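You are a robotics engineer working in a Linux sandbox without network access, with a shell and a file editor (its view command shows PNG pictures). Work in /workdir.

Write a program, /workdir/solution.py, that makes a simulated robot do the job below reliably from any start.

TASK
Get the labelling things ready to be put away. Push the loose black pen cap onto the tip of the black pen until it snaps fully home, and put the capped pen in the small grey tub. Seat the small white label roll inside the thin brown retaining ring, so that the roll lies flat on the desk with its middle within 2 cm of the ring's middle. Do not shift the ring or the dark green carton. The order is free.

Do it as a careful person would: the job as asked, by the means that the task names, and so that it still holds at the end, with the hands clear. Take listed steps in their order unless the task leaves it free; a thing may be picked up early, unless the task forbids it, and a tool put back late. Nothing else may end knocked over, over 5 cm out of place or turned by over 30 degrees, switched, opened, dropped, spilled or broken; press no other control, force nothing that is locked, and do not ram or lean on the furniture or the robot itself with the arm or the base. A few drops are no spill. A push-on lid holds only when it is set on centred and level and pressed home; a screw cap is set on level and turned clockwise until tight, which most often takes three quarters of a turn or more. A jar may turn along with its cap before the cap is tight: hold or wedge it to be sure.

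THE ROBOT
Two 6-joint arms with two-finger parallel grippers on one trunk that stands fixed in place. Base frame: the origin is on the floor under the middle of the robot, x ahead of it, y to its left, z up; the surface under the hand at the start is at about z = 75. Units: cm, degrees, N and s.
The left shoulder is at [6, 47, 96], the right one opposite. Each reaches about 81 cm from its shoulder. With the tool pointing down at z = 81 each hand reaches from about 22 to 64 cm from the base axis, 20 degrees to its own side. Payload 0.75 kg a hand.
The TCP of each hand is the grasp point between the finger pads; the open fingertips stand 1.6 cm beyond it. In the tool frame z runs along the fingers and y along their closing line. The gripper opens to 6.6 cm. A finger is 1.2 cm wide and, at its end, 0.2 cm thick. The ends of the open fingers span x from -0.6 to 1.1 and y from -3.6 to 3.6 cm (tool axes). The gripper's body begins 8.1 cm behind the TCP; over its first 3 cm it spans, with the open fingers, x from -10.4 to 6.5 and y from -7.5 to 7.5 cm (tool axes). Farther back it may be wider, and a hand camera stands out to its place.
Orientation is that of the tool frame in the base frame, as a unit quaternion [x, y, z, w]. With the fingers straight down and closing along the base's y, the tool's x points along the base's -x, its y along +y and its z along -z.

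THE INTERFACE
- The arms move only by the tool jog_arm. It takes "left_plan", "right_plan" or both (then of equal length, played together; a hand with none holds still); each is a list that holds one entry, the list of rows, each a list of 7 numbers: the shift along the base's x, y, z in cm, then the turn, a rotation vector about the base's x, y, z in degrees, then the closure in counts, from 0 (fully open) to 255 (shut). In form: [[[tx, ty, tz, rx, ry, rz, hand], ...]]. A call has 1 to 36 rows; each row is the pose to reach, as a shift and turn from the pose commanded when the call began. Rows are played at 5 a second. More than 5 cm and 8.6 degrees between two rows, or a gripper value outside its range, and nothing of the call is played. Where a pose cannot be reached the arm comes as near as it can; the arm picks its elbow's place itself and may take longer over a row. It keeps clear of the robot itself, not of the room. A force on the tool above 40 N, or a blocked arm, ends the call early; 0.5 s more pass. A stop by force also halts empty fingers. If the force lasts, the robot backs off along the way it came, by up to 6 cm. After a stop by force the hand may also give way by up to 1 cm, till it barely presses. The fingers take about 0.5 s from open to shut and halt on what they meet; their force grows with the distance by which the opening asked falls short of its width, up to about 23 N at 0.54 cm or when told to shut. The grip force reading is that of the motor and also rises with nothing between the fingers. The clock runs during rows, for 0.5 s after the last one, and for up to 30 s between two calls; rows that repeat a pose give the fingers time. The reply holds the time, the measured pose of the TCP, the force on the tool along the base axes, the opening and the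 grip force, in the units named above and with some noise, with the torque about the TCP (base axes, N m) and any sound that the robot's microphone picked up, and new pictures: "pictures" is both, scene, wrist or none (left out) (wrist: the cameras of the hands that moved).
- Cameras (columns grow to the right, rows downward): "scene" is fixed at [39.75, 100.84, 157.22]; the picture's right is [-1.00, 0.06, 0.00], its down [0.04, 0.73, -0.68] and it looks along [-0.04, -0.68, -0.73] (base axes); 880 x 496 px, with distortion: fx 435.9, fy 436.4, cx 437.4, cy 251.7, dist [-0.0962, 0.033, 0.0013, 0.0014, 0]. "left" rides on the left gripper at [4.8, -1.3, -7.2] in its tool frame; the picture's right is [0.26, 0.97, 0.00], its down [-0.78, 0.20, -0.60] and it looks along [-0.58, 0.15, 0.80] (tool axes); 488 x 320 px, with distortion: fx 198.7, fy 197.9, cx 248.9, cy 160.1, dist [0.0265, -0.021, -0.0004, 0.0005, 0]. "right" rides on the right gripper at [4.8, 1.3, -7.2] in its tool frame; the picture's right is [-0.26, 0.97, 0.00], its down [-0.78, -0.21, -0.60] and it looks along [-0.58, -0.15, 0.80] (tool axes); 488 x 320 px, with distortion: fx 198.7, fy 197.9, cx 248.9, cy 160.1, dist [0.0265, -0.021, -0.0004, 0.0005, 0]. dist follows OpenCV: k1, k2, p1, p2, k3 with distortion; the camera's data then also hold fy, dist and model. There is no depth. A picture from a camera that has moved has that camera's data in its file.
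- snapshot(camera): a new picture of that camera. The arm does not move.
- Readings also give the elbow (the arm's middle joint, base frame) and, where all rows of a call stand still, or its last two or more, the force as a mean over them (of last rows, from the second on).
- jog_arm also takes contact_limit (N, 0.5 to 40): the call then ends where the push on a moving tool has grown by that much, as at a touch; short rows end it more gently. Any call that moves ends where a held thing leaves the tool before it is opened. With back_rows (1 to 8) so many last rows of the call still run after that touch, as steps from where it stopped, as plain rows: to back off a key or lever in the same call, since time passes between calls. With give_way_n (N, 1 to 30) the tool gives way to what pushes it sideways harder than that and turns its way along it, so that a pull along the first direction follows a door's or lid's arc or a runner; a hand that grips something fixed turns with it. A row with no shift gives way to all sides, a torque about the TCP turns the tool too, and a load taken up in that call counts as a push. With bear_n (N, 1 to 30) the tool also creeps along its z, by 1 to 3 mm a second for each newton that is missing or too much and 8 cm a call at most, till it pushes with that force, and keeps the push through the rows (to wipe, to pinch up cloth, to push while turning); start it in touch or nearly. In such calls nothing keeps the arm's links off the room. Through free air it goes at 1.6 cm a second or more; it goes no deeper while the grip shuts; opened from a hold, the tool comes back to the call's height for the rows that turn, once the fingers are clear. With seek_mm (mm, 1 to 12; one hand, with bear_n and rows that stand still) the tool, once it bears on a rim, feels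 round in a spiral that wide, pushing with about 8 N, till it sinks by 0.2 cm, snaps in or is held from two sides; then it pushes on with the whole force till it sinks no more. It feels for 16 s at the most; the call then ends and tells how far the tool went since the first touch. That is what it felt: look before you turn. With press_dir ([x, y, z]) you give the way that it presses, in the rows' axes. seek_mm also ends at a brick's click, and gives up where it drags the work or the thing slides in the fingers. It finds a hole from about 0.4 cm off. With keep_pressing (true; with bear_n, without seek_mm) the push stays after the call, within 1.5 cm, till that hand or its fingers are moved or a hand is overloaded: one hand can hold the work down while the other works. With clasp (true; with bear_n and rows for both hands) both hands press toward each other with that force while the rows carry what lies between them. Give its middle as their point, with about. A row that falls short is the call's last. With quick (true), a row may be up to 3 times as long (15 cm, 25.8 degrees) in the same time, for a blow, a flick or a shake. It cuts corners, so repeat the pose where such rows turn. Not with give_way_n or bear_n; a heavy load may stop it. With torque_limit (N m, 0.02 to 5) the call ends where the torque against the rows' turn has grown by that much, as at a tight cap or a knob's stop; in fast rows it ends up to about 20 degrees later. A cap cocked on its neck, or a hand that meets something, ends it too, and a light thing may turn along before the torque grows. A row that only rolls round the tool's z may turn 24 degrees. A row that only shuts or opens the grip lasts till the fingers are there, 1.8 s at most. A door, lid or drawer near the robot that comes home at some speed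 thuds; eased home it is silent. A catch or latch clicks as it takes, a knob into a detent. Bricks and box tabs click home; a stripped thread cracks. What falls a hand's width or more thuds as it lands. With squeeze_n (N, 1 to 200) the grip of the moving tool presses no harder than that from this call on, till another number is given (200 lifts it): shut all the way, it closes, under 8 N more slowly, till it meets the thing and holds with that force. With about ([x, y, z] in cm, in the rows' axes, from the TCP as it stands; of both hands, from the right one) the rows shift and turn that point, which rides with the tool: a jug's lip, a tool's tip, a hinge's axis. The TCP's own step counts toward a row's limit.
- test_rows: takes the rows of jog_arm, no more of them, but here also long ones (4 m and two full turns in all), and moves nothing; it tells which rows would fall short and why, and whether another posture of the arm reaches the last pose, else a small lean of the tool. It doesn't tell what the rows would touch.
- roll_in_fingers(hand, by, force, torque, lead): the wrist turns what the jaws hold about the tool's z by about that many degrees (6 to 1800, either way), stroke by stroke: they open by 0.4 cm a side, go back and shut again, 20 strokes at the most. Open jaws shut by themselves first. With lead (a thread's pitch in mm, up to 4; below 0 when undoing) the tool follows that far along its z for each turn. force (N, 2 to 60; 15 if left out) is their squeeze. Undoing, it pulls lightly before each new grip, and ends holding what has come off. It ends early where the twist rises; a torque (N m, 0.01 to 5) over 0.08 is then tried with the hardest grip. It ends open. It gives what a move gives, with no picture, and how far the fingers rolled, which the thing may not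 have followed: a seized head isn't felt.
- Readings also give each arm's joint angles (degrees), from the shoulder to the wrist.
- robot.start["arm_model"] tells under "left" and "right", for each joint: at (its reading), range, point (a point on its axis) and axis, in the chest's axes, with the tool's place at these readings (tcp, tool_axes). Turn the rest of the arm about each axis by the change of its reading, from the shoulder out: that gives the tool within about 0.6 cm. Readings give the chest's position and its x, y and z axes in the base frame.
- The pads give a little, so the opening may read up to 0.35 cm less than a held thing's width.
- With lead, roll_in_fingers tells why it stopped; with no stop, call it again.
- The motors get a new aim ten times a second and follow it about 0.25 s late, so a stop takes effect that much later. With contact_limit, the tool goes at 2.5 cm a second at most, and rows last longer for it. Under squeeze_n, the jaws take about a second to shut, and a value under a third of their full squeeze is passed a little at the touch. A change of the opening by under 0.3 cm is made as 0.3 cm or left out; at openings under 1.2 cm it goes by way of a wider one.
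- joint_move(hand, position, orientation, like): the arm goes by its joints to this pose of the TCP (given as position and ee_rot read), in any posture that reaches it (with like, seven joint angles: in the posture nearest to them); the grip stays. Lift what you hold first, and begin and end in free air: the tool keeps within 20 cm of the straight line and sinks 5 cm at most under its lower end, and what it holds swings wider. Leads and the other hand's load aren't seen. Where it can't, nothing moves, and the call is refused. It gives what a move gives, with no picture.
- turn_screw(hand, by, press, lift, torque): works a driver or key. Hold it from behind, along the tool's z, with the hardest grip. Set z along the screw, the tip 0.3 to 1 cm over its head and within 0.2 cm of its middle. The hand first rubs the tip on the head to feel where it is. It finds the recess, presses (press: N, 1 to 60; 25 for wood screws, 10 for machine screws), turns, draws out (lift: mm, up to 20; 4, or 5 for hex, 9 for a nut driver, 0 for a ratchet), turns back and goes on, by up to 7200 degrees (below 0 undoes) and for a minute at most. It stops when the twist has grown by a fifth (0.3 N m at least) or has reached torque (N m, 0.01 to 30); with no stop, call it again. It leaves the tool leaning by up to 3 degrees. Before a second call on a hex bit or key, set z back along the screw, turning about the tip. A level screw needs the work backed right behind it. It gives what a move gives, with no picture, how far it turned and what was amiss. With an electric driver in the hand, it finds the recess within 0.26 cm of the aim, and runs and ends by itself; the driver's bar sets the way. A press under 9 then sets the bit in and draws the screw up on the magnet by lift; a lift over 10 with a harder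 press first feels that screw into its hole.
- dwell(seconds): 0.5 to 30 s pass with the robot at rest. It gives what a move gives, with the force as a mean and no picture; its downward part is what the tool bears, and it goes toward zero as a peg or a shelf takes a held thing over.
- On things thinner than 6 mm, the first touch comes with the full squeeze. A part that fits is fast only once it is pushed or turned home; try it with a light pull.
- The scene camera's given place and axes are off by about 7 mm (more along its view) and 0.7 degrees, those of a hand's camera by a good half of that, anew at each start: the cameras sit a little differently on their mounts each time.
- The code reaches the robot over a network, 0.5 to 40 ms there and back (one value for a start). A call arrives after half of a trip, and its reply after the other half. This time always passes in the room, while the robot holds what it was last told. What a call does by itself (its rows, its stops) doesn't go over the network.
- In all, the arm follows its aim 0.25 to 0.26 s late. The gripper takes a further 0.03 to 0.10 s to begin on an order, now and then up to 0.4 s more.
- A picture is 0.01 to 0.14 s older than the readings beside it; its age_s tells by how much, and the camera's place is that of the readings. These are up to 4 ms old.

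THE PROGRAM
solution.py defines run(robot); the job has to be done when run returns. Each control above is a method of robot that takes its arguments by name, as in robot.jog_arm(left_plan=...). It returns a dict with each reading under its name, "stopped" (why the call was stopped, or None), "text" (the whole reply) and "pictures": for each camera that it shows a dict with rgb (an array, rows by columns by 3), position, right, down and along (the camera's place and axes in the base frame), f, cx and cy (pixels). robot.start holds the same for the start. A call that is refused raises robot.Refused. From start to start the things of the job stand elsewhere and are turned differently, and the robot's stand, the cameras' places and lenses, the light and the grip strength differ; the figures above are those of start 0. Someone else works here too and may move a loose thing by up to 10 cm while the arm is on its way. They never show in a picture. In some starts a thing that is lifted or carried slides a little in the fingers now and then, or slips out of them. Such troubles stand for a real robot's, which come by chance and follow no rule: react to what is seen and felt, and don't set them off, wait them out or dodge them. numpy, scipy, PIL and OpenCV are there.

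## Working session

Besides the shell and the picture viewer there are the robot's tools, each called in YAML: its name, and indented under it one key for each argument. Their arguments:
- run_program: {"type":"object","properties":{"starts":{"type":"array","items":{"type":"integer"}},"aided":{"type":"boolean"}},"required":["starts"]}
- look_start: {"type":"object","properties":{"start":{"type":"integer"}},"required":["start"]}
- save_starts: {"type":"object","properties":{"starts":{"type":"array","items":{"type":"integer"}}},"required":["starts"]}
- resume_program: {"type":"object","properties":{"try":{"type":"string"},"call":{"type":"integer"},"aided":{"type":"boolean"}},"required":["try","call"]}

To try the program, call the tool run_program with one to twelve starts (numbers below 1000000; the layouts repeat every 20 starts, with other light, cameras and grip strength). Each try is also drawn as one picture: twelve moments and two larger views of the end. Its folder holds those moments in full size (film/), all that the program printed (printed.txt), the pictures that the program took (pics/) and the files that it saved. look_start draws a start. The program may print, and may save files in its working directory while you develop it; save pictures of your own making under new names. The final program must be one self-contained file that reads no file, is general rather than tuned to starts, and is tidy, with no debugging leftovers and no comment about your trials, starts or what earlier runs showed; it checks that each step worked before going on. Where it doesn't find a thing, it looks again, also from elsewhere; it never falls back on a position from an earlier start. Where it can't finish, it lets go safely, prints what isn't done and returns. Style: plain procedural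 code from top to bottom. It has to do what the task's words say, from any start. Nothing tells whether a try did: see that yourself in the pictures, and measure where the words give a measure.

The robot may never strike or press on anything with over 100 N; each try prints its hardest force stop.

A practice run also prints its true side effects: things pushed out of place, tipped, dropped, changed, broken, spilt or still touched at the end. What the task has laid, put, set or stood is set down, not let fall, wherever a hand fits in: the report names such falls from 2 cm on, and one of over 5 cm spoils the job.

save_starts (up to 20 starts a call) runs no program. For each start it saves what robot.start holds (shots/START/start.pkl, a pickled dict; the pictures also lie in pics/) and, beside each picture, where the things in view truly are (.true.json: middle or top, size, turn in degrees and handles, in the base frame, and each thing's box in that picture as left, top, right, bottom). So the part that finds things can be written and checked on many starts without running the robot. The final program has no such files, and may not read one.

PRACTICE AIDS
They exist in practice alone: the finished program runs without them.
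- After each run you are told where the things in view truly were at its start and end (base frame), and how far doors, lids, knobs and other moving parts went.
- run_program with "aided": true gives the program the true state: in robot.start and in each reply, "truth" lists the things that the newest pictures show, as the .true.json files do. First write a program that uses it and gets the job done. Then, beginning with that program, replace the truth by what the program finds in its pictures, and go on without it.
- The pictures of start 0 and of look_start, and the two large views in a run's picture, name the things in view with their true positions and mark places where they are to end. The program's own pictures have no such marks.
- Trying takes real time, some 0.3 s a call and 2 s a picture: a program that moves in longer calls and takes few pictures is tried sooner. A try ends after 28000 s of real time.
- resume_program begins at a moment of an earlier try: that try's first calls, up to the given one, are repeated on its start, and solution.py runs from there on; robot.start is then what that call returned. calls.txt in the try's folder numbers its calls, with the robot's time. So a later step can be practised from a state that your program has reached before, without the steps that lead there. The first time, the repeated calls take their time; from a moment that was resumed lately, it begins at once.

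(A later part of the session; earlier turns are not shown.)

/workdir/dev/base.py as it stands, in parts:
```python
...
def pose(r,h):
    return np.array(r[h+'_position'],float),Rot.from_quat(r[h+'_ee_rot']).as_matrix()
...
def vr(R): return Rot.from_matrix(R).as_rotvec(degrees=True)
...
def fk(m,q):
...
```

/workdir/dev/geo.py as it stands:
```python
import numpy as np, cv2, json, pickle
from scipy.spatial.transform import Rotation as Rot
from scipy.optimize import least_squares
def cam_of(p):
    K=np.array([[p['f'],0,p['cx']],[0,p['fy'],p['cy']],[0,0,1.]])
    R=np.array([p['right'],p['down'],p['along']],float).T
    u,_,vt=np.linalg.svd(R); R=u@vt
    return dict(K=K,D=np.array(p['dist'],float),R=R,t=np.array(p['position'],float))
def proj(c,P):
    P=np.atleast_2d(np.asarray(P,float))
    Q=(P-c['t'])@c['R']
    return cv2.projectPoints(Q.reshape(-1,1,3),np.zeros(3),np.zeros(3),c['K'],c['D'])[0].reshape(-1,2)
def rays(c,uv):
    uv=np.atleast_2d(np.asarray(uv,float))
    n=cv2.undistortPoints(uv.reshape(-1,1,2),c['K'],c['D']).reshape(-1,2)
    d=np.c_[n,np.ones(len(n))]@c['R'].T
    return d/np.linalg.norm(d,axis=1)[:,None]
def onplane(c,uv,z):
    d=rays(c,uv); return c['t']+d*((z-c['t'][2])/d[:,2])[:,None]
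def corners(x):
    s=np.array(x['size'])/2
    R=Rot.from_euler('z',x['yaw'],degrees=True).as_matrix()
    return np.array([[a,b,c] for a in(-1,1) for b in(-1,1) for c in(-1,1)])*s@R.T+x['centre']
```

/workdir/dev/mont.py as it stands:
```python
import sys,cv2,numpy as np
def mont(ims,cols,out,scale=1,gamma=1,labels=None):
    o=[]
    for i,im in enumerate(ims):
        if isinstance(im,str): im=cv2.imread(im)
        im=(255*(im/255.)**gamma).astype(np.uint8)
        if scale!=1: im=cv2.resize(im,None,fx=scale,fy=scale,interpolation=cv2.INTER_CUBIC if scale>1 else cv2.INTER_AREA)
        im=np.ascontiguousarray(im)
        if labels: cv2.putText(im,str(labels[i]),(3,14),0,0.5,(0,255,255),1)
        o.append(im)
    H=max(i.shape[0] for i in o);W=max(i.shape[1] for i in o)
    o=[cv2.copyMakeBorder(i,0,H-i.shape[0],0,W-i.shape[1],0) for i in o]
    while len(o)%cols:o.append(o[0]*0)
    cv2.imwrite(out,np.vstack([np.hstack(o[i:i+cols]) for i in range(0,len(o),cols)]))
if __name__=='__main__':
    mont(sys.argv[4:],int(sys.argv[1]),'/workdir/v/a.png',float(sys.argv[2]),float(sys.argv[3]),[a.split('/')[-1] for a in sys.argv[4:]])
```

run_program:
  starts: [8,5]
  aided: true

```text
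start 8: the program ran to its end; ended at 119 s after 61 calls; force stops 0; side effects: none; picture: runs/003_start8/film.png
truly, at the start (base frame, cm): gel pen middle [52.0, 4.2, 85.8], turned -90.0 degrees; desk waste tub middle [45.8, 17.4, 78.0], turned -38.0 degrees; small label roll middle [40.4, -13.5, 76.8], turned -50.0 degrees; bare desk strip top [42.7, 13.0, 75.0], turned -90.0 degrees; pen cap middle [47.7, -3.5, 85.7], turned 0.0 degrees; sealed cragfil carton middle [48.0, 0.0, 80.1], turned -90.0 degrees; brown rubber band middle [36.2, -25.7, 75.1], turned -89.0 degrees; bare phone screen middle [66.2, 13.5, 75.4], turned -93.0 degrees; silicone work mat middle [67.5, 13.0, 75.1], turned -89.0 degrees; lot h pouch middle [67.1, 3.2, 75.6]; protective film middle [66.9, 22.5, 75.6], its own corners [[58.4, 25.4, 75.6], [58.9, 18.5, 75.6], [74.6, 19.6, 75.6], [74.1, 26.5, 75.6]], 100% lying open; filmed phone screen middle [66.5, 22.5, 75.4], turned -86.0 degrees
truly, at the end (base frame, cm): gel pen middle [52.0, 4.2, 85.8], turned -90.0 degrees; desk waste tub middle [45.8, 17.4, 78.0], turned -38.0 degrees; small label roll middle [40.4, -13.5, 76.8], turned -50.0 degrees; bare desk strip top [42.7, 13.0, 75.0], turned -90.0 degrees; near dust flap of the y-series carton middle [56.7, 52.5, 86.7], turned to 142.0 degrees (shut 0.0, open 150.0); brown rubber band middle [36.2, -25.7, 75.1], turned -89.0 degrees; y-series carton tuck flap middle [67.8, 46.1, 95.7], turned to 18.0 degrees (shut 4.0, open 90.0); y-series carton lid middle [67.8, 46.0, 90.4], turned to 100.0 degrees (shut 0.0, open 175.0); sponge middle [62.0, -40.0, 76.6]; microfibre cloth middle [59.4, -56.3, 75.1], its own corners [[52.5, -49.8, 75.1], [53.1, -62.6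, 75.2], [65.9, -62.5, 75.1], [65.3, -49.7, 75.3]], 100% lying open
truly, parts that move: near dust flap of the y-series carton turns from 0 (shut) to 150 (open) degrees: 142 at the start, 142 to 142 on the way, 142 at the end; y-series carton tuck flap turns from 4 (shut) to 90 (open) degrees: 18 at the start, 18 to 18 on the way, 18 at the end; y-series carton lid turns from 0 (shut) to 175 (open) degrees: 100 at the start, 100 to 100 on the way, 100 at the end; tester switch turns from -12 (shut) to 12 (open) degrees: -12 at the start, -12 to -12 on the way, -12 at the end; test key slides from 0 (shut) to 2 (open) mm: -0 at the start, -0 to -0 on the way, -0 at the end; contact bar turns from 0 (shut) to 110 (open) degrees: 110 at the start, 110 to 110 on the way, 110 at the end
   -0.2  -1.79] [0.8 2.  0.1] F [0.3, -0.4, -9.6] gap 6.59 0.0 J [43.2, 24.9, 0.0, 66.1, -1.2, 86.4, 23.2] None
b left t 97.3 cmd [ 42.  16. 102.] err [ 0.14 -0.24 -1.29] [0.4 1.8 0.1] F [17.5, -15.6, 4.5] gap 6.59 0.1 J [41.3, 22.0, 0.0, 69.8, -1.0, 85.2, 21.4] None
b left t 98.7 cmd [ 42.  14. 102.] err [-0.08  0.04  0.25] [-0.7  0.3 -0.1] F [-14.5, 13.6, -7.7] gap 6.59 0.0 J [43.0, 22.7, 0.0, 65.7, -1.2, 86.7, 23.0] None
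b left t 100.0 cmd [ 42.  12. 102.] err [-0.12  0.16  0.26] [-0.6  0.3 -0.1] F [-14.8, 16.6, -8.0] gap 6.59 0.0 J [44.7, 25.8, 0.0, 60.8, -1.4, 88.6, 24.6] None
b left t 101.3 cmd [ 42.  14. 102.] err [ 0.03 -0.2  -1.35] [0.7 1.7 0.1] F [16.7, -17.3, 5.8] gap 6.59 0.1 J [43.2, 24.9, 0.0, 65.3, -1.3, 87.1, 23.2] None
b left t 102.7 cmd [ 42.  14. 104.] err [ 0.06 -0.19 -1.38] [0.7 1.6 0.1] F [0.8, -0.6, -7.4] gap 6.59 0.0 J [43.2, 24.9, 0.0, 61.5, -1.3, 90.7, 23.2] None
b left t 104.0 cmd [ 42.  14. 102.] err [ 0.12 -0.18 -1.03] [ 0.7  1.6 -0.1] F [16.6, -16.6, 6.3] gap 6.59 0.0 J [43.1, 24.8, 0.0, 64.8, -1.3, 87.4, 23.1] None
b left t 105.4 cmd [ 42.  14. 100.] err [ 0.05 -0.1  -1.2 ] [ 0.7  1.5 -0.1] F [16.2, -15.6, 4.7] gap 6.59 0.1 J [43.1, 24.7, 0.0, 69.1, -1.3, 83.2, 23.1] None
b left t 106.7 cmd [ 42.  14. 102.] err [ 0.03 -0.06 -1.72] [ 0.9  1.8 -0. ] F [-0.9, 0.0, -8.4] gap 6.59 0.0 J [43.1, 24.7, 0.0, 66.2, -1.3, 86.4, 23.1] None
b left t 108.1 cmd [ 44.  14. 102.] err [-0.03 -0.01  0.18] [-0.6  0.2  0. ] F [-18.0, 14.5, -8.1] gap 6.59 0.1 J [41.5, 26.4, 0.0, 60.1, -1.2, 88.7, 21.5] None
b left t 109.4 cmd [ 42.  14. 102.] err [ 0.28 -0.24 -1.42] [ 0.7  1.8 -0.1] F [19.3, -16.8, 6.4] gap 6.59 0.1 J [43.0, 25.4, 0.0, 64.6, -1.2, 87.3, 22.9] None
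w left t 111.0 cmd [ 42.  14. 102.] err [ 0.19 -0.27 -1.29] [ 0.4  1.9 -0. ] F [13.5, -12.1, 2.2] gap 6.59 0.1 J [43.0, 25.2, 0.0, 64.7, -1.0, 87.2, 13.0] None
w left t 112.5 cmd [ 42.  14. 102.] err [ 0.2  -0.23 -1.3 ] [ 0.5  1.9 -0.4] F [17.8, -16.4, 5.7] gap 6.59 0.1 J [43.0, 25.1, 0.0, 64.9, -1.1, 87.1, 22.6] None
w left t 114.0 cmd [ 42.  14. 102.] err [ 0.22 -0.16 -1.32] [ 0.9  1.4 -0.2] F [11.2, -10.2, 1.0] gap 6.59 0.0 J [43.1, 24.9, 0.0, 65.2, -1.6, 86.8, 33.0] None
w left t 115.6 cmd [ 42.  14. 102.] err [ 0.12 -0.23 -1.3 ] [ 0.5  1.7 -0.1] F [11.7, -11.8, 1.1] gap 6.59 0.0 J [43.1, 24.9, 0.0, 65.3, -1.2, 86.8, 23.1] None
park left t 118.7 cmd [ 30  45 105] err [ 0.32 -0.05  0.39] [-0.8  0.3  0. ] F [12.8, -2.2, 3.6] gap 6.59 0.1 J [4.1, -21.6, 0.0, 113.0, 0.9, 88.8, 4.1] None

start 5: the program ran to its end; ended at 117 s after 61 calls; force stops 0; side effects: none; picture: runs/003_start5/film.png
truly, at the start (base frame, cm): gel pen middle [52.0, 4.2, 85.8], turned -90.0 degrees; desk waste tub middle [40.2, 20.3, 78.0], turned 127.0 degrees; small label roll middle [48.3, -15.9, 76.8], turned -111.0 degrees; bare desk strip top [42.7, 13.0, 75.0], turned -90.0 degrees; pen cap middle [47.7, -3.5, 85.7], turned 0.0 degrees; brown rubber band middle [36.4, -14.5, 75.1], turned -89.0 degrees; sealed cragfil carton middle [48.0, 0.0, 80.1], turned -90.0 degrees; tester switch middle [64.4, -24.6, 78.9], turned to -12.0 degrees (shut -12.0, open 12.0); bare phone screen middle [66.2, 13.5, 75.4], turned -93.0 degrees; silicone work mat middle [67.5, 13.0, 75.1], turned -89.0 degrees; protective film middle [66.9, 22.4, 75.6], its own corners [[58.4, 25.4, 75.6], [58.9, 18.5, 75.6], [74.6, 19.6, 75.6], [74.1, 26.5, 75.6]], 100% lying open; filmed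 phone screen middle [66.5, 22.5, 75.4], turned -86.0 degrees; test key middle [69.8, -24.6, 78.8], slid to -0.0 (shut 0.0, open 0.2); contact bar middle [74.2, -6.9, 85.2], turned to 110.0 degrees (shut 0.0, open 110.0); lot h pouch middle [67.1, 3.2, 75.6]; screen tester middle [71.0, -19.0, 77.4], turned -90.0 degrees
truly, at the end (base frame, cm): gel pen middle [52.0, 4.2, 85.8], turned -90.0 degrees; desk waste tub middle [40.2, 20.3, 78.0], turned 127.0 degrees; small label roll middle [48.3, -15.9, 76.8], turned -111.0 degrees; bare desk strip top [42.7, 13.0, 75.0], turned -90.0 degrees; near dust flap of the y-series carton middle [56.7, 52.5, 86.7], turned to 142.0 degrees (shut 0.0, open 150.0); y-series carton tuck flap middle [67.8, 46.1, 95.7], turned to 18.0 degrees (shut 4.0, open 90.0); y-series carton lid middle [67.8, 46.0, 90.4], turned to 100.0 degrees (shut 0.0, open 175.0); sponge middle [62.0, -40.0, 76.6]; brown rubber band middle [36.4, -14.5, 75.1], turned -89.0 degrees; microfibre cloth middle [59.4, -56.3, 75.1], its own corners [[52.5, -49.8, 75.1], [53.1, -62.6, 75.2], [65.9, -62.6, 75.1], [65.3, -49.8, 75.3]], 100% lying open
truly, parts that move: tester switch turns from -12 (shut) to 12 (open) degrees: -12 at the start, -12 to -12 on the way, -12 at the end; test key slides from 0 (shut) to 2 (open) mm: -0 at the start, -0 to -0 on the way, -0 at the end; contact bar turns from 0 (shut) to 110 (open) degrees: 110 at the start, 110 to 110 on the way, 110 at the end; near dust flap of the y-series carton turns from 0 (shut) to 150 (open) degrees: 142 at the start, 142 to 142 on the way, 142 at the end; y-series carton tuck flap turns from 4 (shut) to 90 (open) degrees: 18 at the start, 18 to 18 on the way, 18 at the end; y-series carton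 lid turns from 0 (shut) to 175 (open) degrees: 100 at the start, 100 to 100 on the way, 100 at the end
 left t 94.8 cmd [ 42.  14. 102.] err [-0.01 -0.05 -1.75] [1.1 1.7 0.1] F [4.7, -6.2, -5.6] gap 6.6 0.0 J [43.2, 24.7, 0.0, 66.4, -1.6, 86.3, 23.3] None
b left t 96.2 cmd [ 42.  16. 102.] err [ 0.23 -0.02 -1.32] [0.8 1.5 0.1] F [19.2, -17.0, 4.8] gap 6.6 0.1 J [41.2, 21.8, 0.0, 70.2, -1.4, 85.0, 21.3] None
b left t 97.5 cmd [ 42.  14. 102.] err [0.02 0.3  0.16] [-0.6  0.2  0. ] F [-15.8, 17.6, -9.6] gap 6.6 0.0 J [42.8, 22.5, 0.0, 66.3, -1.4, 86.4, 22.9] None
b left t 98.8 cmd [ 42.  12. 102.] err [-0.02  0.32  0.12] [-0.6  0.2  0. ] F [-17.2, 17.9, -8.6] gap 6.6 0.1 J [44.6, 25.6, 0.0, 61.4, -1.5, 88.2, 24.6] None
b left t 100.2 cmd [ 42.  14. 102.] err [ 0.08 -0.13 -1.44] [0.9 1.5 0.1] F [18.8, -19.8, 5.9] gap 6.6 0.0 J [43.2, 24.8, 0.0, 65.7, -1.5, 86.7, 23.3] None
b left t 101.5 cmd [ 42.  14. 104.] err [ 0.03  0.01 -1.66] [1.1 1.7 0.1] F [-3.7, 3.3, -10.0] gap 6.6 0.0 J [43.1, 24.7, 0.0, 62.4, -1.5, 90.2, 23.1] None
b left t 102.8 cmd [ 42.  14. 102.] err [ 0.02  0.02 -1.42] [0.9 1.5 0.1] F [18.4, -17.2, 5.6] gap 6.6 0.0 J [43.1, 24.5, 0.0, 66.1, -1.5, 86.5, 23.1] None
b left t 104.1 cmd [ 42.  14. 100.] err [ 0.04  0.02 -1.22] [0.7 1.4 0.1] F [18.0, -15.2, 4.6] gap 6.6 0.0 J [43.1, 24.4, 0.0, 69.6, -1.5, 82.8, 23.3] None
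b left t 105.5 cmd [ 42.  14. 102.] err [-0.01  0.05 -1.64] [0.9 1.5 0.2] F [-0.8, 0.9, -8.0] gap 6.6 0.1 J [43.1, 24.4, 0.0, 66.7, -1.5, 86.0, 23.3] None
b left t 106.8 cmd [ 44.  14. 102.] err [-0.16  0.17  0.02] [-0.5  0.1  0.1] F [-18.9, 15.7, -9.9] gap 6.6 0.1 J [41.5, 25.8, 0.0, 61.4, -1.4, 88.0, 21.6] None
b left t 108.1 cmd [ 42.  14. 102.] err [ 0.25  0.05 -1.56] [0.8 1.6 0.1] F [19.5, -17.7, 5.2] gap 6.6 0.1 J [42.9, 24.8, 0.0, 66.0, -1.4, 86.4, 22.9] None
w left t 109.7 cmd [ 42.  14. 102.] err [ 0.15 -0.07 -1.57] [0.5 1.8 0.3] F [12.7, -12.0, 1.4] gap 6.6 0.0 J [42.9, 24.7, 0.0, 66.0, -1.1, 86.4, 13.2] None
w left t 111.2 cmd [ 42.  14. 102.] err [ 0.16 -0.03 -1.49] [ 0.7  1.5 -0.1] F [10.6, -9.9, -0.9] gap 6.6 0.1 J [42.9, 24.6, 0.0, 66.0, -1.3, 86.3, 22.9] None
w left t 112.7 cmd [ 42.  14. 102.] err [ 0.17 -0.01 -1.44] [ 0.7  1.4 -0.1] F [9.1, -5.9, -2.2] gap 6.6 0.0 J [43.0, 24.6, 0.0, 66.0, -1.5, 86.4, 32.9] None
w left t 114.2 cmd [ 42.  14. 102.] err [ 0.08  0.01 -1.26] [0.7 1.6 0.2] F [3.7, -3.5, -4.3] gap 6.6 0.1 J [43.0, 24.5, 0.0, 65.7, -1.4, 86.8, 23.2] None
park left t 117.4 cmd [ 30  45 105] err [0.41 0.11 0.42] [-0.7  0.2  0.2] F [12.3, -2.7, 3.9] gap 6.6 0.1 J [3.9, -21.5, 0.0, 112.8, 0.7, 88.9, 4.0] None
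```

```bash
cd /workdir/dev; cat > an1.py <<'EOF'
from geo import *
from base import *
import sys
np.set_printoptions(precision=2,suppress=True,linewidth=200)
def ik(m,p,R,q0):
    def res(v):
        q=np.insert(v,2,0); a,A=fk(m,q); return np.r_[a-p,vr(A@R.T)*0.3]
    o=least_squares(res,np.delete(q0,2)); return np.insert(o.x,2,0)
if __name__=='__main__':
  L=pickle.load(open(sys.argv[1]+'/log.pkl','rb'))
  M=L[0][1]['arm_model']
  for h in ('right','left'):
    prev=None
    for tag,r,c in L:
        if h not in r['pictures'] : continue
        q=np.array(r[h+'_joint angles'])
        p,R=pose(r,h)
        qr=ik(M[h],p,R,q); qc=ik(M[h],c[h][0],c[h][1],q)
        a,A=fk(M[h],q)
        if prev is not None: print(h,tag,'fkerr',a-p,'dq',np.delete(qc-prev,2).round(1),'lag',np.delete(qr-qc,2))
        prev=qc
EOF
python3 an1.py ../runs/003_start8 | cut -c1-170
```

```text
right s fkerr [ 0.01 -0.02  0.01] dq [-31.4   6.7   9.9  -2.4 -17.7 -86.9] lag [-0.27 -0.26 -0.39  1.33  1.83 -0.42]
right s fkerr [ 0.02  0.01 -0.02] dq [ 7.1  4.1 -8.8  1.6 11.8 46.5] lag [-0.53 -0.9   1.    0.69 -0.24 -0.77]
right s fkerr [ 0.02  0.01 -0.02] dq [ 13.1   6.  -16.2   7.4 -10.   27.3] lag [-0.25 -1.03  1.3   0.05 -0.08 -0.38]
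right s fkerr [ 0.05  0.01 -0.  ] dq [  0.6 -17.8  31.7 -10.7 -13.8  19.4] lag [-0.11  0.72  0.38  0.09  0.24 -0.36]
right s fkerr [0.02 0.03 0.01] dq [-16.3   3.6  -9.5  12.2  25.2 -76.3] lag [-0.42 -0.68  0.49  0.96  0.46 -0.07]
right s fkerr [-0.02  0.06  0.03] dq [  9.5   9.9 -17.4 -10.1   6.9  -4.8] lag [-0.83 -0.13 -0.11  1.34  0.62 -0.5 ]
right s fkerr [ 0.01 -0.02 -0.01] dq [-10.6   2.4  -0.2 -12.2 -14.1  46. ] lag [-0.02  0.02 -0.27  0.63  0.65 -0.64]
right s fkerr [0.02 0.01 0.03] dq [ 13.2 -15.8  27.7  10.8 -14.5 -23.6] lag [-0.59  1.22 -0.4   0.94  0.68 -0.74]
right s fkerr [-0.02  0.01  0.04] dq [-12.6  12.5 -24.8  -1.7  19.9  15.2] lag [-0.15 -0.86  1.29  0.83 -0.65 -0.63]
right s fkerr [ 0.01 -0.01  0.02] dq [  4.8  -4.6  15.2  -5.3 -15.4 -25.8] lag [-0.44  1.67 -0.57  1.18  0.92 -0.71]
right s fkerr [ 0.01 -0.03  0.02] dq [  5.7  11.8 -17.3  24.6  11.4  -1.5] lag [-0.28 -0.62  1.33  0.68 -0.3  -0.17]
right s fkerr [-0.   -0.01  0.06] dq [-12.9  -5.2   3.3  -3.1  -4.9  29.4] lag [-0.16  1.55  0.79  0.78 -0.15 -0.34]
right s fkerr [ 0.01  0.   -0.01] dq [  3.5 -23.6  28.8 -18.4  -4.9   0.5] lag [-0.77  0.75  0.21  0.83  0.06 -1.08]
right s fkerr [ 0.02 -0.01 -0.02] dq [ 15.   19.8 -12.9  -8.8 -13.3   7.5] lag [-0.27 -0.52  0.28  0.96  0.52 -1.03]
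right b fkerr [ 0.02 -0.05 -0.03] dq [ -5.1   2.1 -14.7  14.1  21.3  -9.5] lag [-0.08 -0.72  0.8   0.41 -0.21 -0.38]
right b fkerr [-0.04  0.01  0.03] dq [ 1.7  3.3 -5.3 -0.1  2.1  1.6] lag [-0.32 -0.78  1.12  0.58 -0.46 -0.71]
right b fkerr [-0.01  0.03  0.03] dq [-1.7 -3.3  5.3  0.1 -2.1 -1.6] lag [-0.04  1.35  0.17  0.45  0.1  -0.31]
right b fkerr [ 0.01 -0.04  0.05] dq [-1.8 -3.   4.7  0.1 -1.7 -1.8] lag [-0.26  1.43  0.02  0.45  0.03 -0.55]
right b fkerr [-0.   -0.01  0.  ] dq [ 1.8  3.  -4.7 -0.1  1.7  1.8] lag [-0.53 -0.55  0.66  0.6  -0.21 -0.84]
right b fkerr [-0.01  0.01 -0.01] dq [ 0.   0.3 -4.2  0.   4.  -0.1] lag [-0.47 -0.22  0.07  0.65  0.15 -0.61]
right b fkerr [0.   0.   0.01] dq [-0.  -0.3  4.2 -0.  -4.   0.1] lag [-0.42  0.05 -0.24  0.58  0.5  -0.61]
right b fkerr [ 0.    0.02 -0.05] dq [-0.   0.1  3.7 -0.  -3.8  0.1] lag [-0.44 -0.12  0.39  0.59  0.04 -0.77]
right b fkerr [-0.01 -0.01 -0.02] dq [ 0.  -0.1 -3.7  0.   3.8 -0.1] lag [-0.43 -0.03  1.53  0.61 -0.53 -0.7 ]
right b fkerr [-0.02 -0.05  0.02] dq [-1.6  3.5 -5.6  0.1  2.1 -1.7] lag [-0.28 -0.91  1.3   0.64 -0.38 -0.43]
right b fkerr [ 0.05 -0.06 -0.03] dq [ 1.6 -3.5  5.6 -0.1 -2.1  1.7] lag [-0.48  1.13  0.6   0.79 -0.06 -0.65]
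right w fkerr [ 0.03 -0.04  0.02] dq [-0. -0.  0.  0. -0. 10.] lag [-0.35  1.09  0.61  0.55 -0.07 -0.55]
right w fkerr [-0.   -0.02  0.02] dq [  0.   0.  -0.  -0.   0. -10.] lag [-0.39  1.05  0.68  0.55 -0.18  0.04]
right w fkerr [ 0.03 -0.02 -0.05] dq [  0.  -0.   0.  -0.   0. -10.] lag [-0.37  0.9   0.49  0.82  0.06 -0.27]
right w fkerr [ 0.03 -0.04  0.04] dq [-0.  0. -0.  0. -0. 10.] lag [-0.37  0.92  0.46  0.79 -0.11 -0.76]
left s fkerr [-0.01 -0.02  0.01] dq [-16.3   2.7   0.6   0.3  -5.2 -32. ] lag [-0.44 -0.57  0.36  0.76 -0.02 -0.47]
left s fkerr [ 0.03  0.02 -0.01] dq [ -5.1   7.1 -19.8   0.   -1.4   8.5] lag [-0.05 -0.37  0.19  0.7   0.28 -0.53]
left s fkerr [-0.   -0.01 -0.01] dq [  3.6 -27.   38.   -2.9  -1.9 -35.8] lag [-0.7   1.11 -0.84  1.36  0.63 -0.67]
left s fkerr [-0.03 -0.03 -0.01] dq [  7.4  25.3 -28.   13.7  10.   10.4] lag [-0.27 -0.38  0.57  0.66 -0.13 -0.11]
left s fkerr [-0.    0.02 -0.02] dq [-21.1   7.  -18.2   9.5   0.1 -27.7] lag [-0.19  0.7  -1.12  1.04  1.07  0.34]
left s fkerr [-0.04 -0.04  0.02] dq [ 27.1  -0.9   8.7 -13.2   2.   43.8] lag [-0.43 -0.62  0.46  0.75 -0.05 -0.43]
left s fkerr [0.04 0.01 0.  ] dq [-16.5  -2.8   4.7   7.5   3.1  -0.5] lag [-0.29  1.72  0.17  0.59 -0.64 -0.02]
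left s fkerr [ 0.04 -0.02 -0.03] dq [ 11.1   5.1 -14.1  -0.7   6.7 -25.9] lag [-0.47 -0.15 -0.14  1.13  0.43  0.14]
left s fkerr [-0.02 -0.01 -0.04] dq [ 2.5 -4.7  9.8 -1.5 -9.   1.9] lag [-0.63  2.26 -0.63  1.24  0.75 -0.39]
left s fkerr [-0.01 -0.   -0.01] dq [-13.9   8.9 -11.4  -6.2  -7.3  47. ] lag [ 0.05 -0.86  1.31  0.22 -0.39 -0.07]
left s fkerr [ 0.05 -0.01 -0.  ] dq [ 10.  -13.5  25.  -18.7 -14.7 -43.6] lag [-0.6   1.96 -0.62  1.44  0.65 -1.01]
left s fkerr [-0.01  0.04 -0.01] dq [-17.5   7.8 -19.3  19.3  36.4 -15.1] lag [-0.4   0.07 -0.82  0.74  1.02  0.02]
left s fkerr [-0.02  0.02 -0.01] dq [ 21.3  -7.2   7.3 -10.4 -12.3  41.5] lag [-0.65  1.84  0.1   1.13  0.44 -0.91]
left s fkerr [ 0.   -0.01  0.04] dq [ 17.5   7.1  -2.4 -11.5 -22.9  52.3] lag [-0.22 -0.63  1.29 -0.32 -0.67 -0.13]
left b fkerr [-0.03  0.01  0.02] dq [-18.5  -8.2   4.2  12.8  19.1 -53.3] lag [-0.15  1.86  0.36  0.79 -0.28 -0.06]
left b fkerr [ 0.   -0.04 -0.01] dq [-1.8 -3.   4.7  0.1 -1.7 -1.8] lag [-0.28  1.85 -0.47  0.92  0.22 -0.23]
left b fkerr [0.04 0.01 0.07] dq [ 1.8  3.  -4.7 -0.1  1.7  1.8] lag [-0.28 -0.36  0.08  0.77  0.05 -0.36]
left b fkerr [ 0.04 -0.01  0.04] dq [ 1.7  3.3 -5.3 -0.1  2.1  1.6] lag [-0.3  -0.6   0.47  0.66 -0.05 -0.34]
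left b fkerr [-0.01  0.01  0.  ] dq [-1.7 -3.3  5.3  0.1 -2.1 -1.6] lag [-0.12  1.75 -0.28  0.67  0.29 -0.07]
left b fkerr [-0.03 -0.01  0.02] dq [ 0.   0.3 -4.2  0.   4.  -0.1] lag [-0.13  1.58  0.05  0.6   0.03 -0.01]
left b fkerr [0.   0.01 0.03] dq [-0.  -0.3  4.2 -0.  -4.   0.1] lag [-0.19  1.79 -0.96  0.61  0.82 -0.26]
left b fkerr [-0.01 -0.    0.03] dq [-0.   0.1  3.7 -0.  -3.8  0.1] lag [-0.18  1.57 -0.28  0.55  0.26 -0.27]
left b fkerr [-0.02 -0.01  0.07] dq [ 0.  -0.1 -3.7  0.   3.8 -0.1] lag [-0.23  1.66  0.55  0.64 -0.31 -0.27]
left b fkerr [-0.02  0.   -0.03] dq [-1.6  3.5 -5.6  0.1  2.1 -1.7] lag [-0.21 -0.21  0.    0.6  -0.03 -0.14]
left b fkerr [-0.01 -0.    0.02] dq [ 1.6 -3.5  5.6 -0.1 -2.1  1.7] lag [-0.32  2.31 -1.06  0.74  0.59 -0.38]
left w fkerr [ 0.02 -0.01  0.  ] dq [  0.  -0.   0.  -0.   0. -10.] lag [-0.34  2.   -0.81  1.03  0.4  -0.37]
left w fkerr [ 0.    0.   -0.01] dq [-0.  0. -0.  0. -0. 10.] lag [-0.35  2.06 -0.88  0.94  0.54 -0.75]
left w fkerr [0.03 0.01 0.03] dq [-0.  0. -0.  0. -0. 10.] lag [-0.2   1.9  -0.58  0.38  0.3  -0.4 ]
left w fkerr [ 0.01  0.   -0.05] dq [  0.  -0.   0.  -0.   0. -10.] lag [-0.23  1.77 -0.41  0.8   0.16 -0.29]
```

```bash
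cd /workdir/dev; python3 - <<'EOF'
from geo import *
L=pickle.load(open('../runs/003_start8/log.pkl','rb'))
r=L[5][1]
print(r.keys()); 
for x in r['truth']: print(x)
import os; print(sorted(os.listdir('../runs/003_start8/pics'))[:12])
EOF
cd ../runs/003_start8/pics; python3 ../../../dev/mont.py 4 0.9 0.7 00[2-9]_right.png 03[1-8]_left.png
```

```text
dict_keys(['stopped', 'text', 'time', 'left_position', 'left_ee_rot', 'left_wrist_force', 'left_mean force', 'left_wrist_torque', 'left_finger_gap', 'left_grip_force', 'left_joint angles', 'left_elbow', 'right_position', 'right_ee_rot', 'right_wrist_force', 'right_mean force', 'right_wrist_torque', 'right_finger_gap', 'right_grip_force', 'right_joint angles', 'right_elbow', "right joints allow a turn about the tool's z of", 'chest position', 'chest axes', 'truth', 'pictures'])
{'name': 'gel pen', 'centre': [52.0, 4.2, 85.8], 'size': [1.0, 1.0, 12.8], 'yaw': -90.0, 'tilt': 90, 'foot_top_z': [85.1, 86.5]}
{'name': 'desk waste tub', 'centre': [45.8, 17.4, 78.0], 'size': [10.0, 13.0, 6.0], 'yaw': -38.0, 'tilt': 0, 'foot_top_z': [75.0, 81.0]}
{'name': 'small label roll', 'centre': [40.4, -13.5, 76.8], 'size': [8.0, 8.0, 3.6], 'yaw': -50.0, 'tilt': 0, 'foot_top_z': [75.0, 78.6]}
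{'name': 'bare desk strip', 'top': [42.7, 13.0, 75.0], 'size': [116.0, 25.0], 'yaw': -90.0}
{'name': 'pen cap', 'centre': [47.7, -3.5, 85.7], 'size': [1.0, 1.3, 4.2], 'yaw': 0.0, 'tilt': 90, 'foot_top_z': [85.0, 86.5]}
{'name': 'sealed cragfil carton', 'centre': [48.0, 0.0, 80.1], 'size': [10.0, 16.5, 10.3], 'yaw': -90.0, 'tilt': 0, 'foot_top_z': [75.0, 85.3]}
{'name': 'brown rubber band', 'centre': [36.2, -25.7, 75.1], 'size': [9.6, 9.6, 2.0], 'yaw': -89.0, 'tilt': 11, 'foot_top_z': [72.9, 77.3]}
{'name': 'near dust flap of the y-series carton', 'centre': [56.7, 52.5, 86.7], 'handles': [[55.1, 52.5, 88.0]], 'moves': 'turns', 'axis': [-0.03, -1.0, 0.0], 'pivot': [58.5, 52.3, 85.3], 'now': 142.0, 'shut_open': [0.0, 150.0]}
{'name': 'tester switch', 'centre': [64.4, -24.6, 78.9], 'handles': [[64.3, -24.6, 79.3]], 'moves': 'turns', 'axis': [0.0, 1.0, 0.0], 'pivot': [64.4, -24.6, 78.8], 'now': -12.0, 'shut_open': [-12.0, 12.0]}
{'name': 'y-series carton tuck flap', 'centre': [67.8, 46.1, 95.7], 'moves': 'turns', 'axis': [1.0, -0.03, 0.0], 'pivot': [67.8, 45.2, 95.2], 'now': 18.0, 'shut_open': [4.0, 90.0]}
{'name': 'y-series carton lid', 'centre': [67.8, 46.0, 90.4], 'handles': [[67.8, 45.1, 95.1]], 'moves': 'turns', 'axis': [1.0, -0.03, 0.0], 'pivot': [67.8, 46.9, 85.5], 'now': 100.0, 'shut_open': [0.0, 175.0]}
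{'name': 'contact bar', 'centre': [74.2, -6.8, 85.2], 'handles': [[74.2, -4.1, 87.7]], 'moves': 'turns', 'axis': [-1.0, 0.0, 0.0], 'pivot': [74.2, -9.0, 79.7], 'now': 110.0, 'shut_open': [0.0, 110.0]}
{'name': 'test key', 'centre': [69.8, -24.6, 78.8], 'handles': [[69.8, -24.6, 78.9]], 'moves': 'slides', 'axis': [0.0, 0.0, -1.0], 'now': -0.0, 'shut_open': [0.0, 0.2]}
{'name': 'screen tester', 'centre': [71.0, -19.0, 77.4], 'size': [21.0, 22.0, 4.8], 'yaw': -90.0, 'tilt': 0, 'foot_top_z': [75.0, 79.8]}
{'name': 'lot h pouch', 'centre': [67.1, 3.2, 75.6], 'corners': [[76.6, -1.2, 75.5], [76.2, 8.2, 75.5], [58.0, 7.6, 75.6], [58.4, -1.8, 75.6]], 'top_z': 75.9}
{'name': 'sponge', 'centre': [62.0, -40.0, 76.6], 'corners': [[66.9, -37.8, 75.3], [58.1, -36.3, 75.3], [57.1, -42.2, 76.7], [65.9, -43.7, 77.9]], 'top_z': 78.2}
['000_left.json', '000_left.png', '000_right.json', '000_right.png', '000_scene.json', '000_scene.png', '002_right.json', '002_right.png', '004_right.json', '004_right.png', '005_right.json', '005_right.png'][ WARN:0@0.083] global loadsave.cpp:275 findDecoder imread_('03[1-8]_left.png'): can't open/read file: check file path/integrity
Traceback (most recent call last):
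  File "/workdir/runs/003_start8/pics/../../../dev/mont.py", line 16, in <module>
    mont(sys.argv[4:],int(sys.argv[1]),'/workdir/v/a.png',float(sys.argv[2]),float(sys.argv[3]),[a.split('/')[-1] for a in sys.argv[4:]])
    ~~~~^^^^^^^^^^^^^^^^^^^^^^^^^^^^^^^^^^^^^^^^^^^^^^^^^^^^^^^^^^^^^^^^^^^^^^^^^^^^^^^^^^^^^^^^^^^^^^^^^^^^^^^^^^^^^^^^^^^^^^^^^^^^^^^^^
  File "/workdir/runs/003_start8/pics/../../../dev/mont.py", line 6, in mont
    im=(255*(im/255.)**gamma).astype(np.uint8)
             ~~^~~~~
TypeError: unsupported operand type(s) for /: 'NoneType' and 'float'
```

View /workdir/v/a.png

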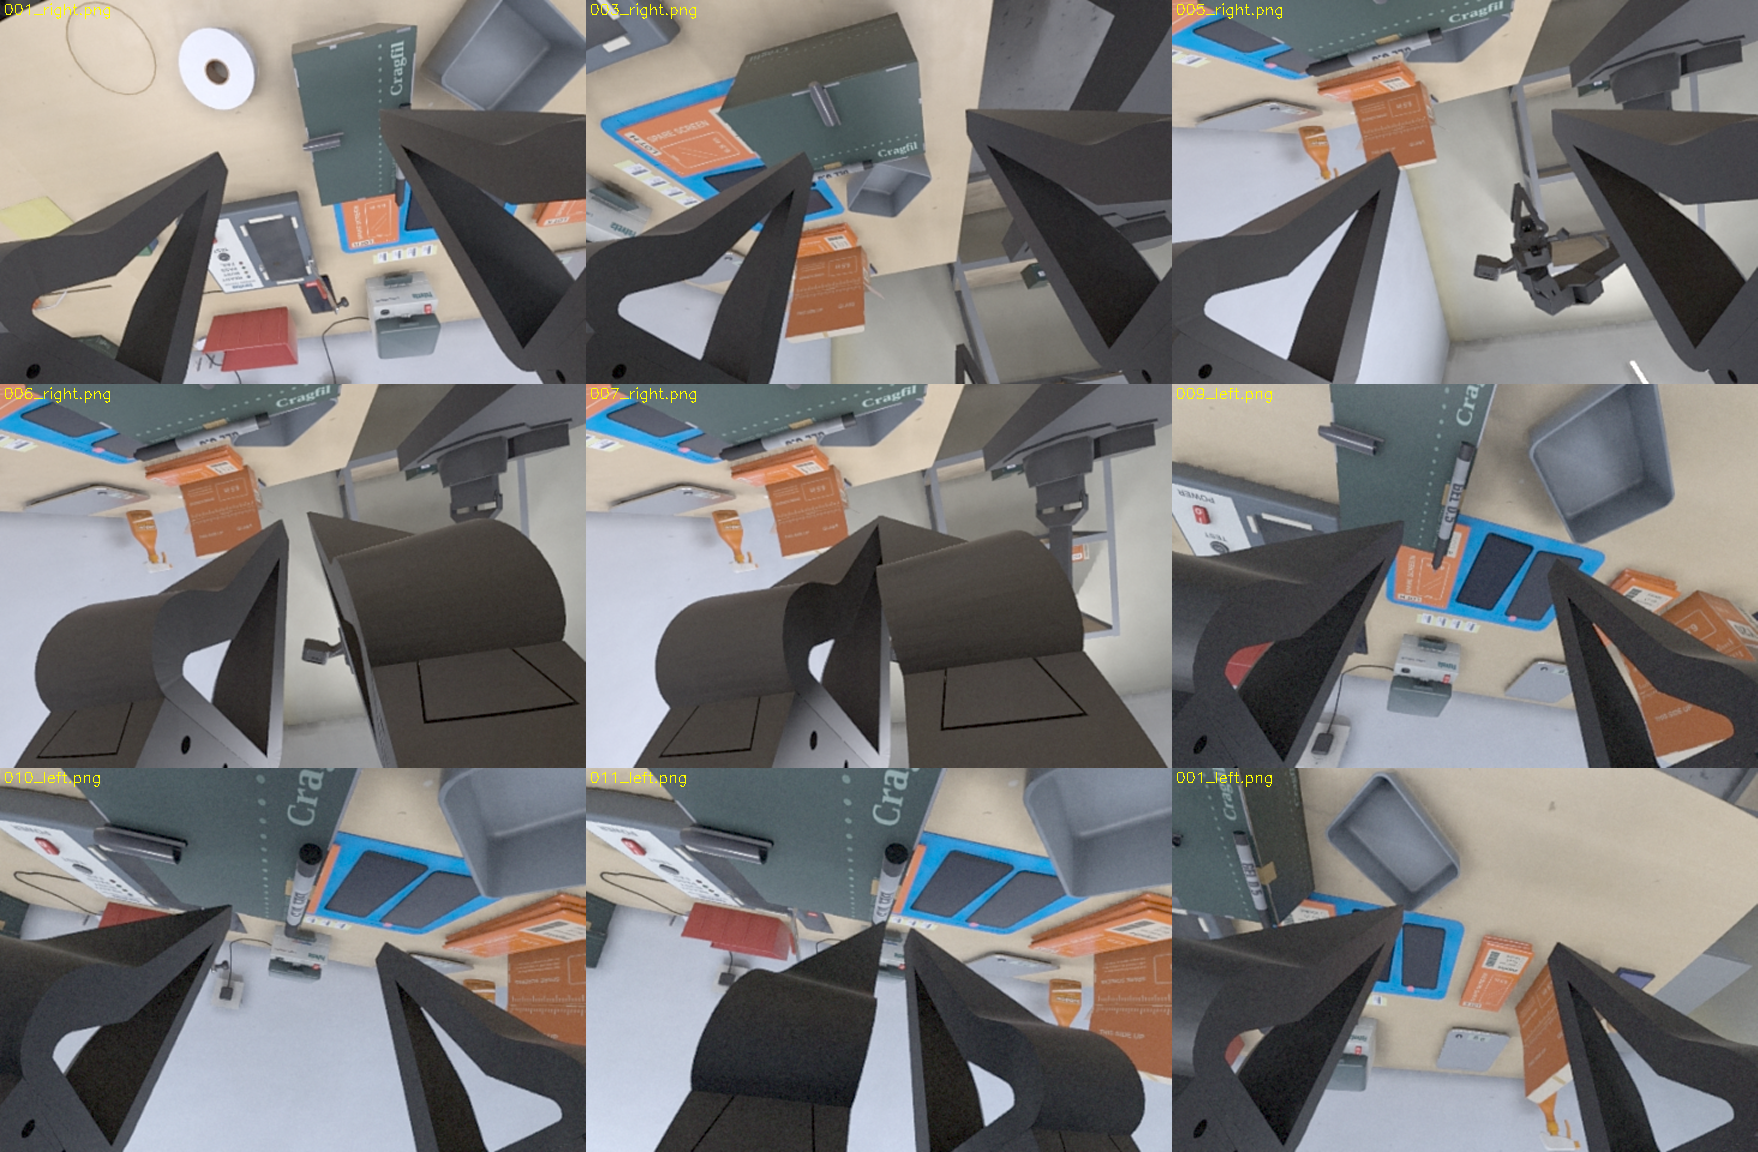

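```bash
cd /workdir/dev; python3 - <<'EOF'
from geo import *
from mont import mont
L=pickle.load(open('../runs/003_start8/log.pkl','rb'))
ims=[r['pictures']['right']['rgb'] for t,r,c in L if t=='s' and 'right' in r['pictures']]
m=np.percentile(np.array(ims),85,axis=0).astype(np.uint8)[...,::-1]
ims2=[r['pictures']['left']['rgb'] for t,r,c in L if t=='s' and 'left' in r['pictures']]
m2=np.percentile(np.array(ims2),85,axis=0).astype(np.uint8)[...,::-1]
mont([m[70:230,130:410],m2[70:230,80:360]],1,'../v/a.png',5,0.5)
for s in range(0,20,3):
    d=pickle.load(open(f'../shots/{s}/start.pkl','rb'))
    for h in ('left','right'):
        p=d['pictures'][h]; c=cam_of(p); R=Rot.from_quat(d[h+'_ee_rot']).as_matrix()
        print(s,h,(R.T@(c['t']-d[h+'_position'])).round(2),(R.T@c['R'][:,2]).round(3),(R.T@c['R'][:,0]).round(3),p['f'],p['fy'],p['cx'],p['cy'],p['dist'])
EOF
```

```text
0 left [ 4.84 -1.31 -7.27] [-0.578  0.155  0.801] [ 0.256  0.967 -0.002] 198.7 197.9 248.9 160.1 [ 0.0265 -0.021  -0.0004  0.0005  0.    ]
0 right [ 4.8   1.32 -7.21] [-0.577 -0.152  0.802] [-0.255  0.967 -0.   ] 198.7 197.9 248.9 160.1 [ 0.0265 -0.021  -0.0004  0.0005  0.    ]
3 left [ 4.51 -1.18 -6.82] [-0.576  0.151  0.803] [0.256 0.967 0.002] 198.7 197.9 248.9 160.1 [ 0.0265 -0.021  -0.0004  0.0005  0.    ]
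3 right [ 4.81  1.24 -7.22] [-0.577 -0.152  0.802] [-0.256  0.967 -0.001] 198.7 197.9 248.9 160.1 [ 0.0265 -0.021  -0.0004  0.0005  0.    ]
6 left [ 4.83 -1.34 -7.3 ] [-0.577  0.153  0.802] [ 0.257  0.966 -0.   ] 198.7 197.9 248.9 160.1 [ 0.0265 -0.021  -0.0004  0.0005  0.    ]
6 right [ 4.85  1.34 -7.21] [-0.576 -0.154  0.803] [-0.256  0.967  0.002] 198.7 197.9 248.9 160.1 [ 0.0265 -0.021  -0.0004  0.0005  0.    ]
9 left [ 4.89 -1.28 -7.3 ] [-0.575  0.153  0.803] [ 0.255  0.967 -0.002] 198.7 197.9 248.9 160.1 [ 0.0265 -0.021  -0.0004  0.0005  0.    ]
9 right [ 4.78  1.28 -7.23] [-0.576 -0.153  0.803] [-0.258  0.966 -0.   ] 198.7 197.9 248.9 160.1 [ 0.0265 -0.021  -0.0004  0.0005  0.    ]
12 left [ 4.87 -1.3  -7.29] [-0.577  0.153  0.803] [ 0.254  0.967 -0.001] 198.7 197.9 248.9 160.1 [ 0.0265 -0.021  -0.0004  0.0005  0.    ]
12 right [ 4.76  1.29 -7.24] [-0.575 -0.152  0.804] [-0.257  0.967 -0.001] 198.7 197.9 248.9 160.1 [ 0.0265 -0.021  -0.0004  0.0005  0.    ]
15 left [ 4.82 -1.23 -7.3 ] [-0.577  0.153  0.802] [ 0.256  0.967 -0.   ] 198.7 197.9 248.9 160.1 [ 0.0265 -0.021  -0.0004  0.0005  0.    ]
15 right [ 4.85  1.21 -7.2 ] [-0.577 -0.152  0.803] [-0.256  0.967 -0.001] 198.7 197.9 248.9 160.1 [ 0.0265 -0.021  -0.0004  0.0005  0.    ]
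18 left [ 4.77 -1.29 -7.3 ] [-0.576  0.153  0.803] [ 0.255  0.967 -0.001] 198.7 197.9 248.9 160.1 [ 0.0265 -0.021  -0.0004  0.0005  0.    ]
18 right [ 4.85  1.29 -7.21] [-0.576 -0.154  0.803] [-0.256  0.967  0.001] 198.7 197.9 248.9 160.1 [ 0.0265 -0.021  -0.0004  0.0005  0.    ]
```

View /workdir/v/a.png

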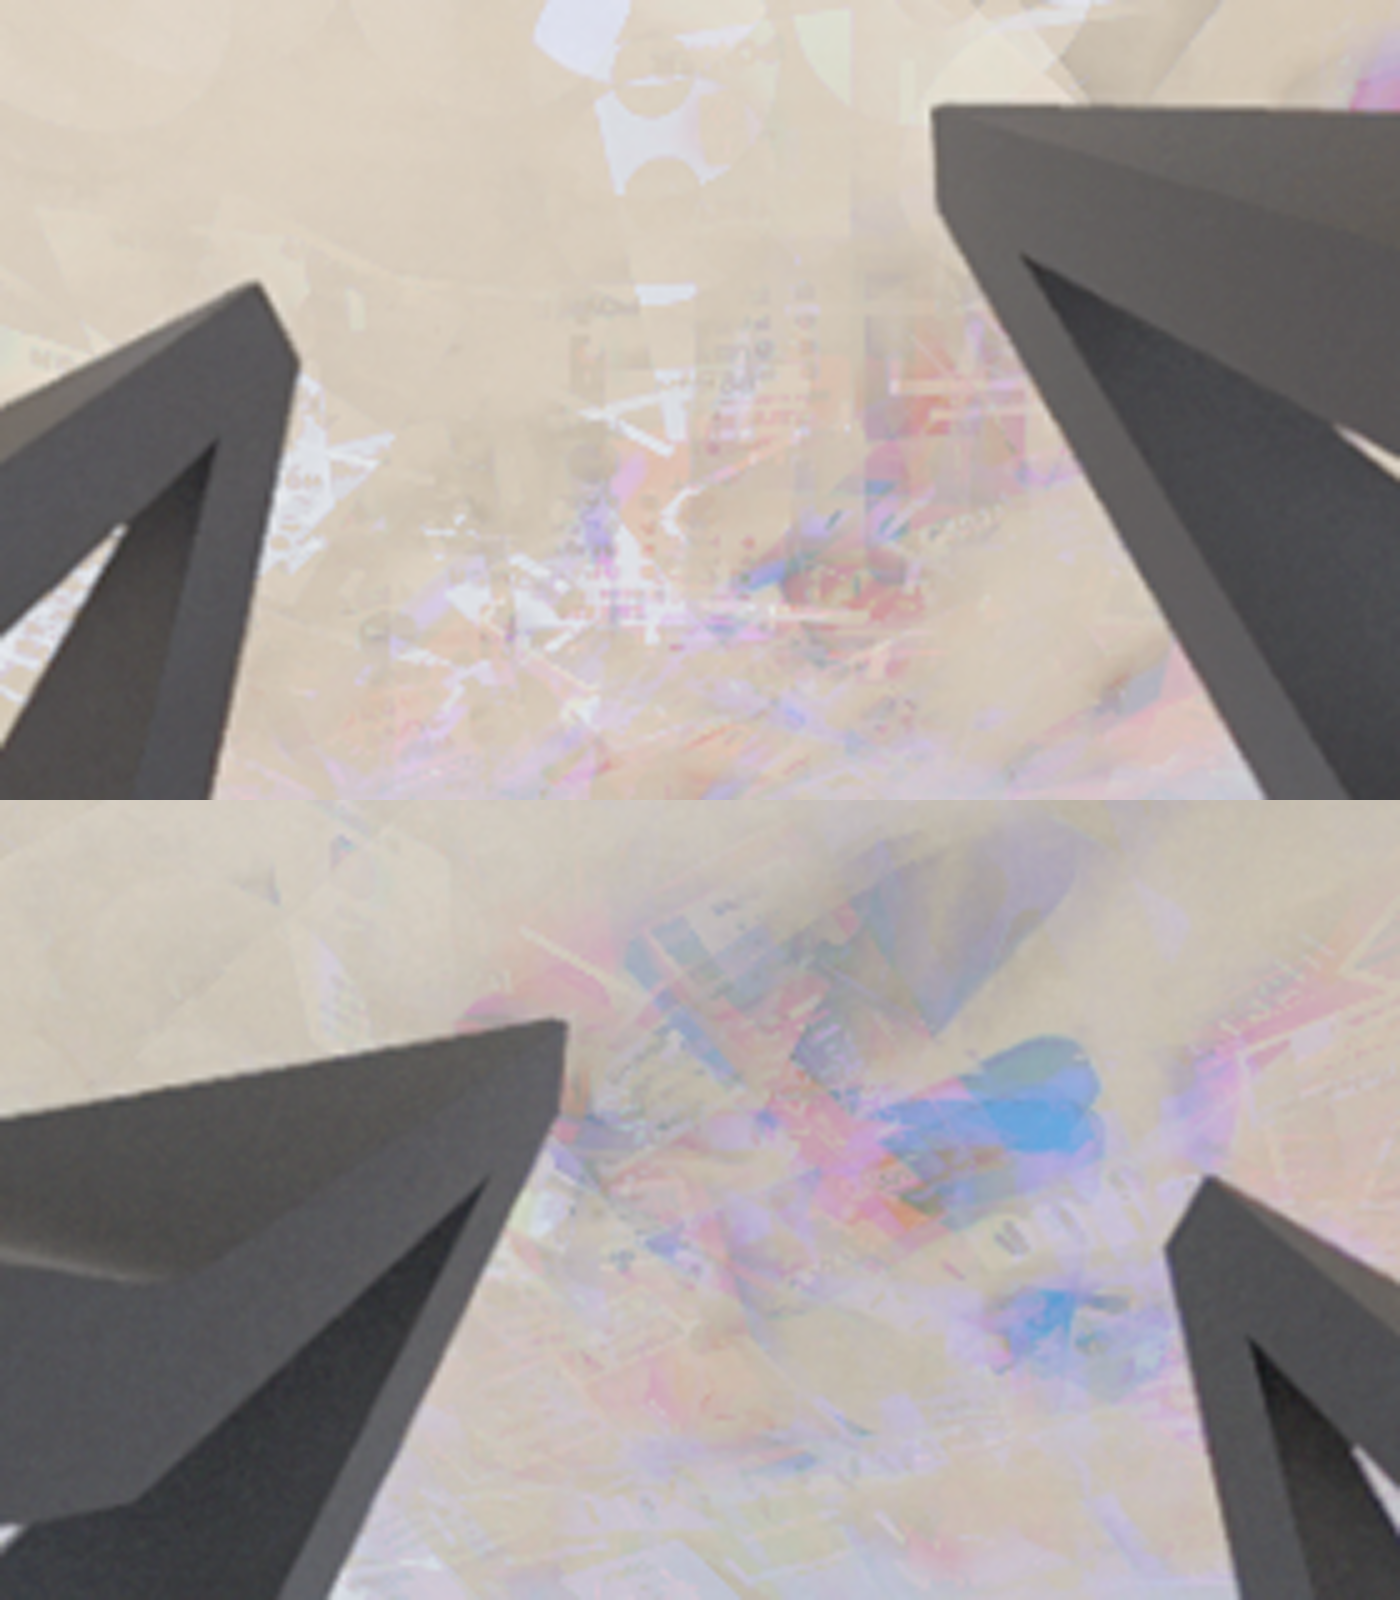

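```bash
cd /workdir/dev; python3 - <<'EOF'
from geo import *
np.set_printoptions(precision=2,suppress=True,linewidth=200)
L=pickle.load(open('../runs/003_start8/log.pkl','rb'))
for h in ('left','right'):
  A=[]
  for t,r,c in L:
    if h in r['pictures']:
        p=r['pictures'][h]; c=cam_of(p); R=Rot.from_quat(r[h+'_ee_rot']).as_matrix()
        A.append(np.r_[R.T@(c['t']-r[h+'_position']),Rot.from_matrix(R.T@c['R']).as_rotvec(degrees=True)])
  A=np.array(A); print(h,A[0],A[1:].mean(0).round(3).tolist(),A[1:].std(0))
  m=A[1:].mean(0)
  c=dict(c); c['R']=Rot.from_rotvec(m[3:],degrees=True).as_matrix(); c['t']=m[:3]
  pts={'right':[((181.6,126.6),-3.3),((189.6,143),-3.3),((172,230),-3.3),((130,151.5),-3.5),((130,161),-3.3),((316.4,91.4),3.3),((317.6,112),3.3),((383,230),3.3),((410,119),3.3)],
       'left':[((193.4,114.6),-3.3),((192,132),-3.3),((146,230),-3.3),((322,145.6),3.3),((313,160),3.3),((328,230),3.3)]}[h]
  for uv,y in pts:
      d=rays(c,uv)[0]; print(uv,c['t']+d*(y-c['t'][1])/d[1])
print(L[3][1]['pictures']['right']['position'],L[3][1]['pictures']['right']['along'],L[3][1]['right_ee_rot'])
EOF
```

```text
left [  4.76  -1.3   -7.31 -31.05 -23.92  72.45] [4.789, -1.282, -7.297, -31.086, -23.939, 72.467] [0.02 0.02 0.01 0.05 0.05 0.06]Traceback (most recent call last):
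  File "<stdin>", line 16, in <module>
  File "/workdir/dev/geo.py", line 15, in rays
    n=cv2.undistortPoints(uv.reshape(-1,1,2),c['K'],c['D']).reshape(-1,2)
                                             ~^^^^^
KeyError: 'K'
```

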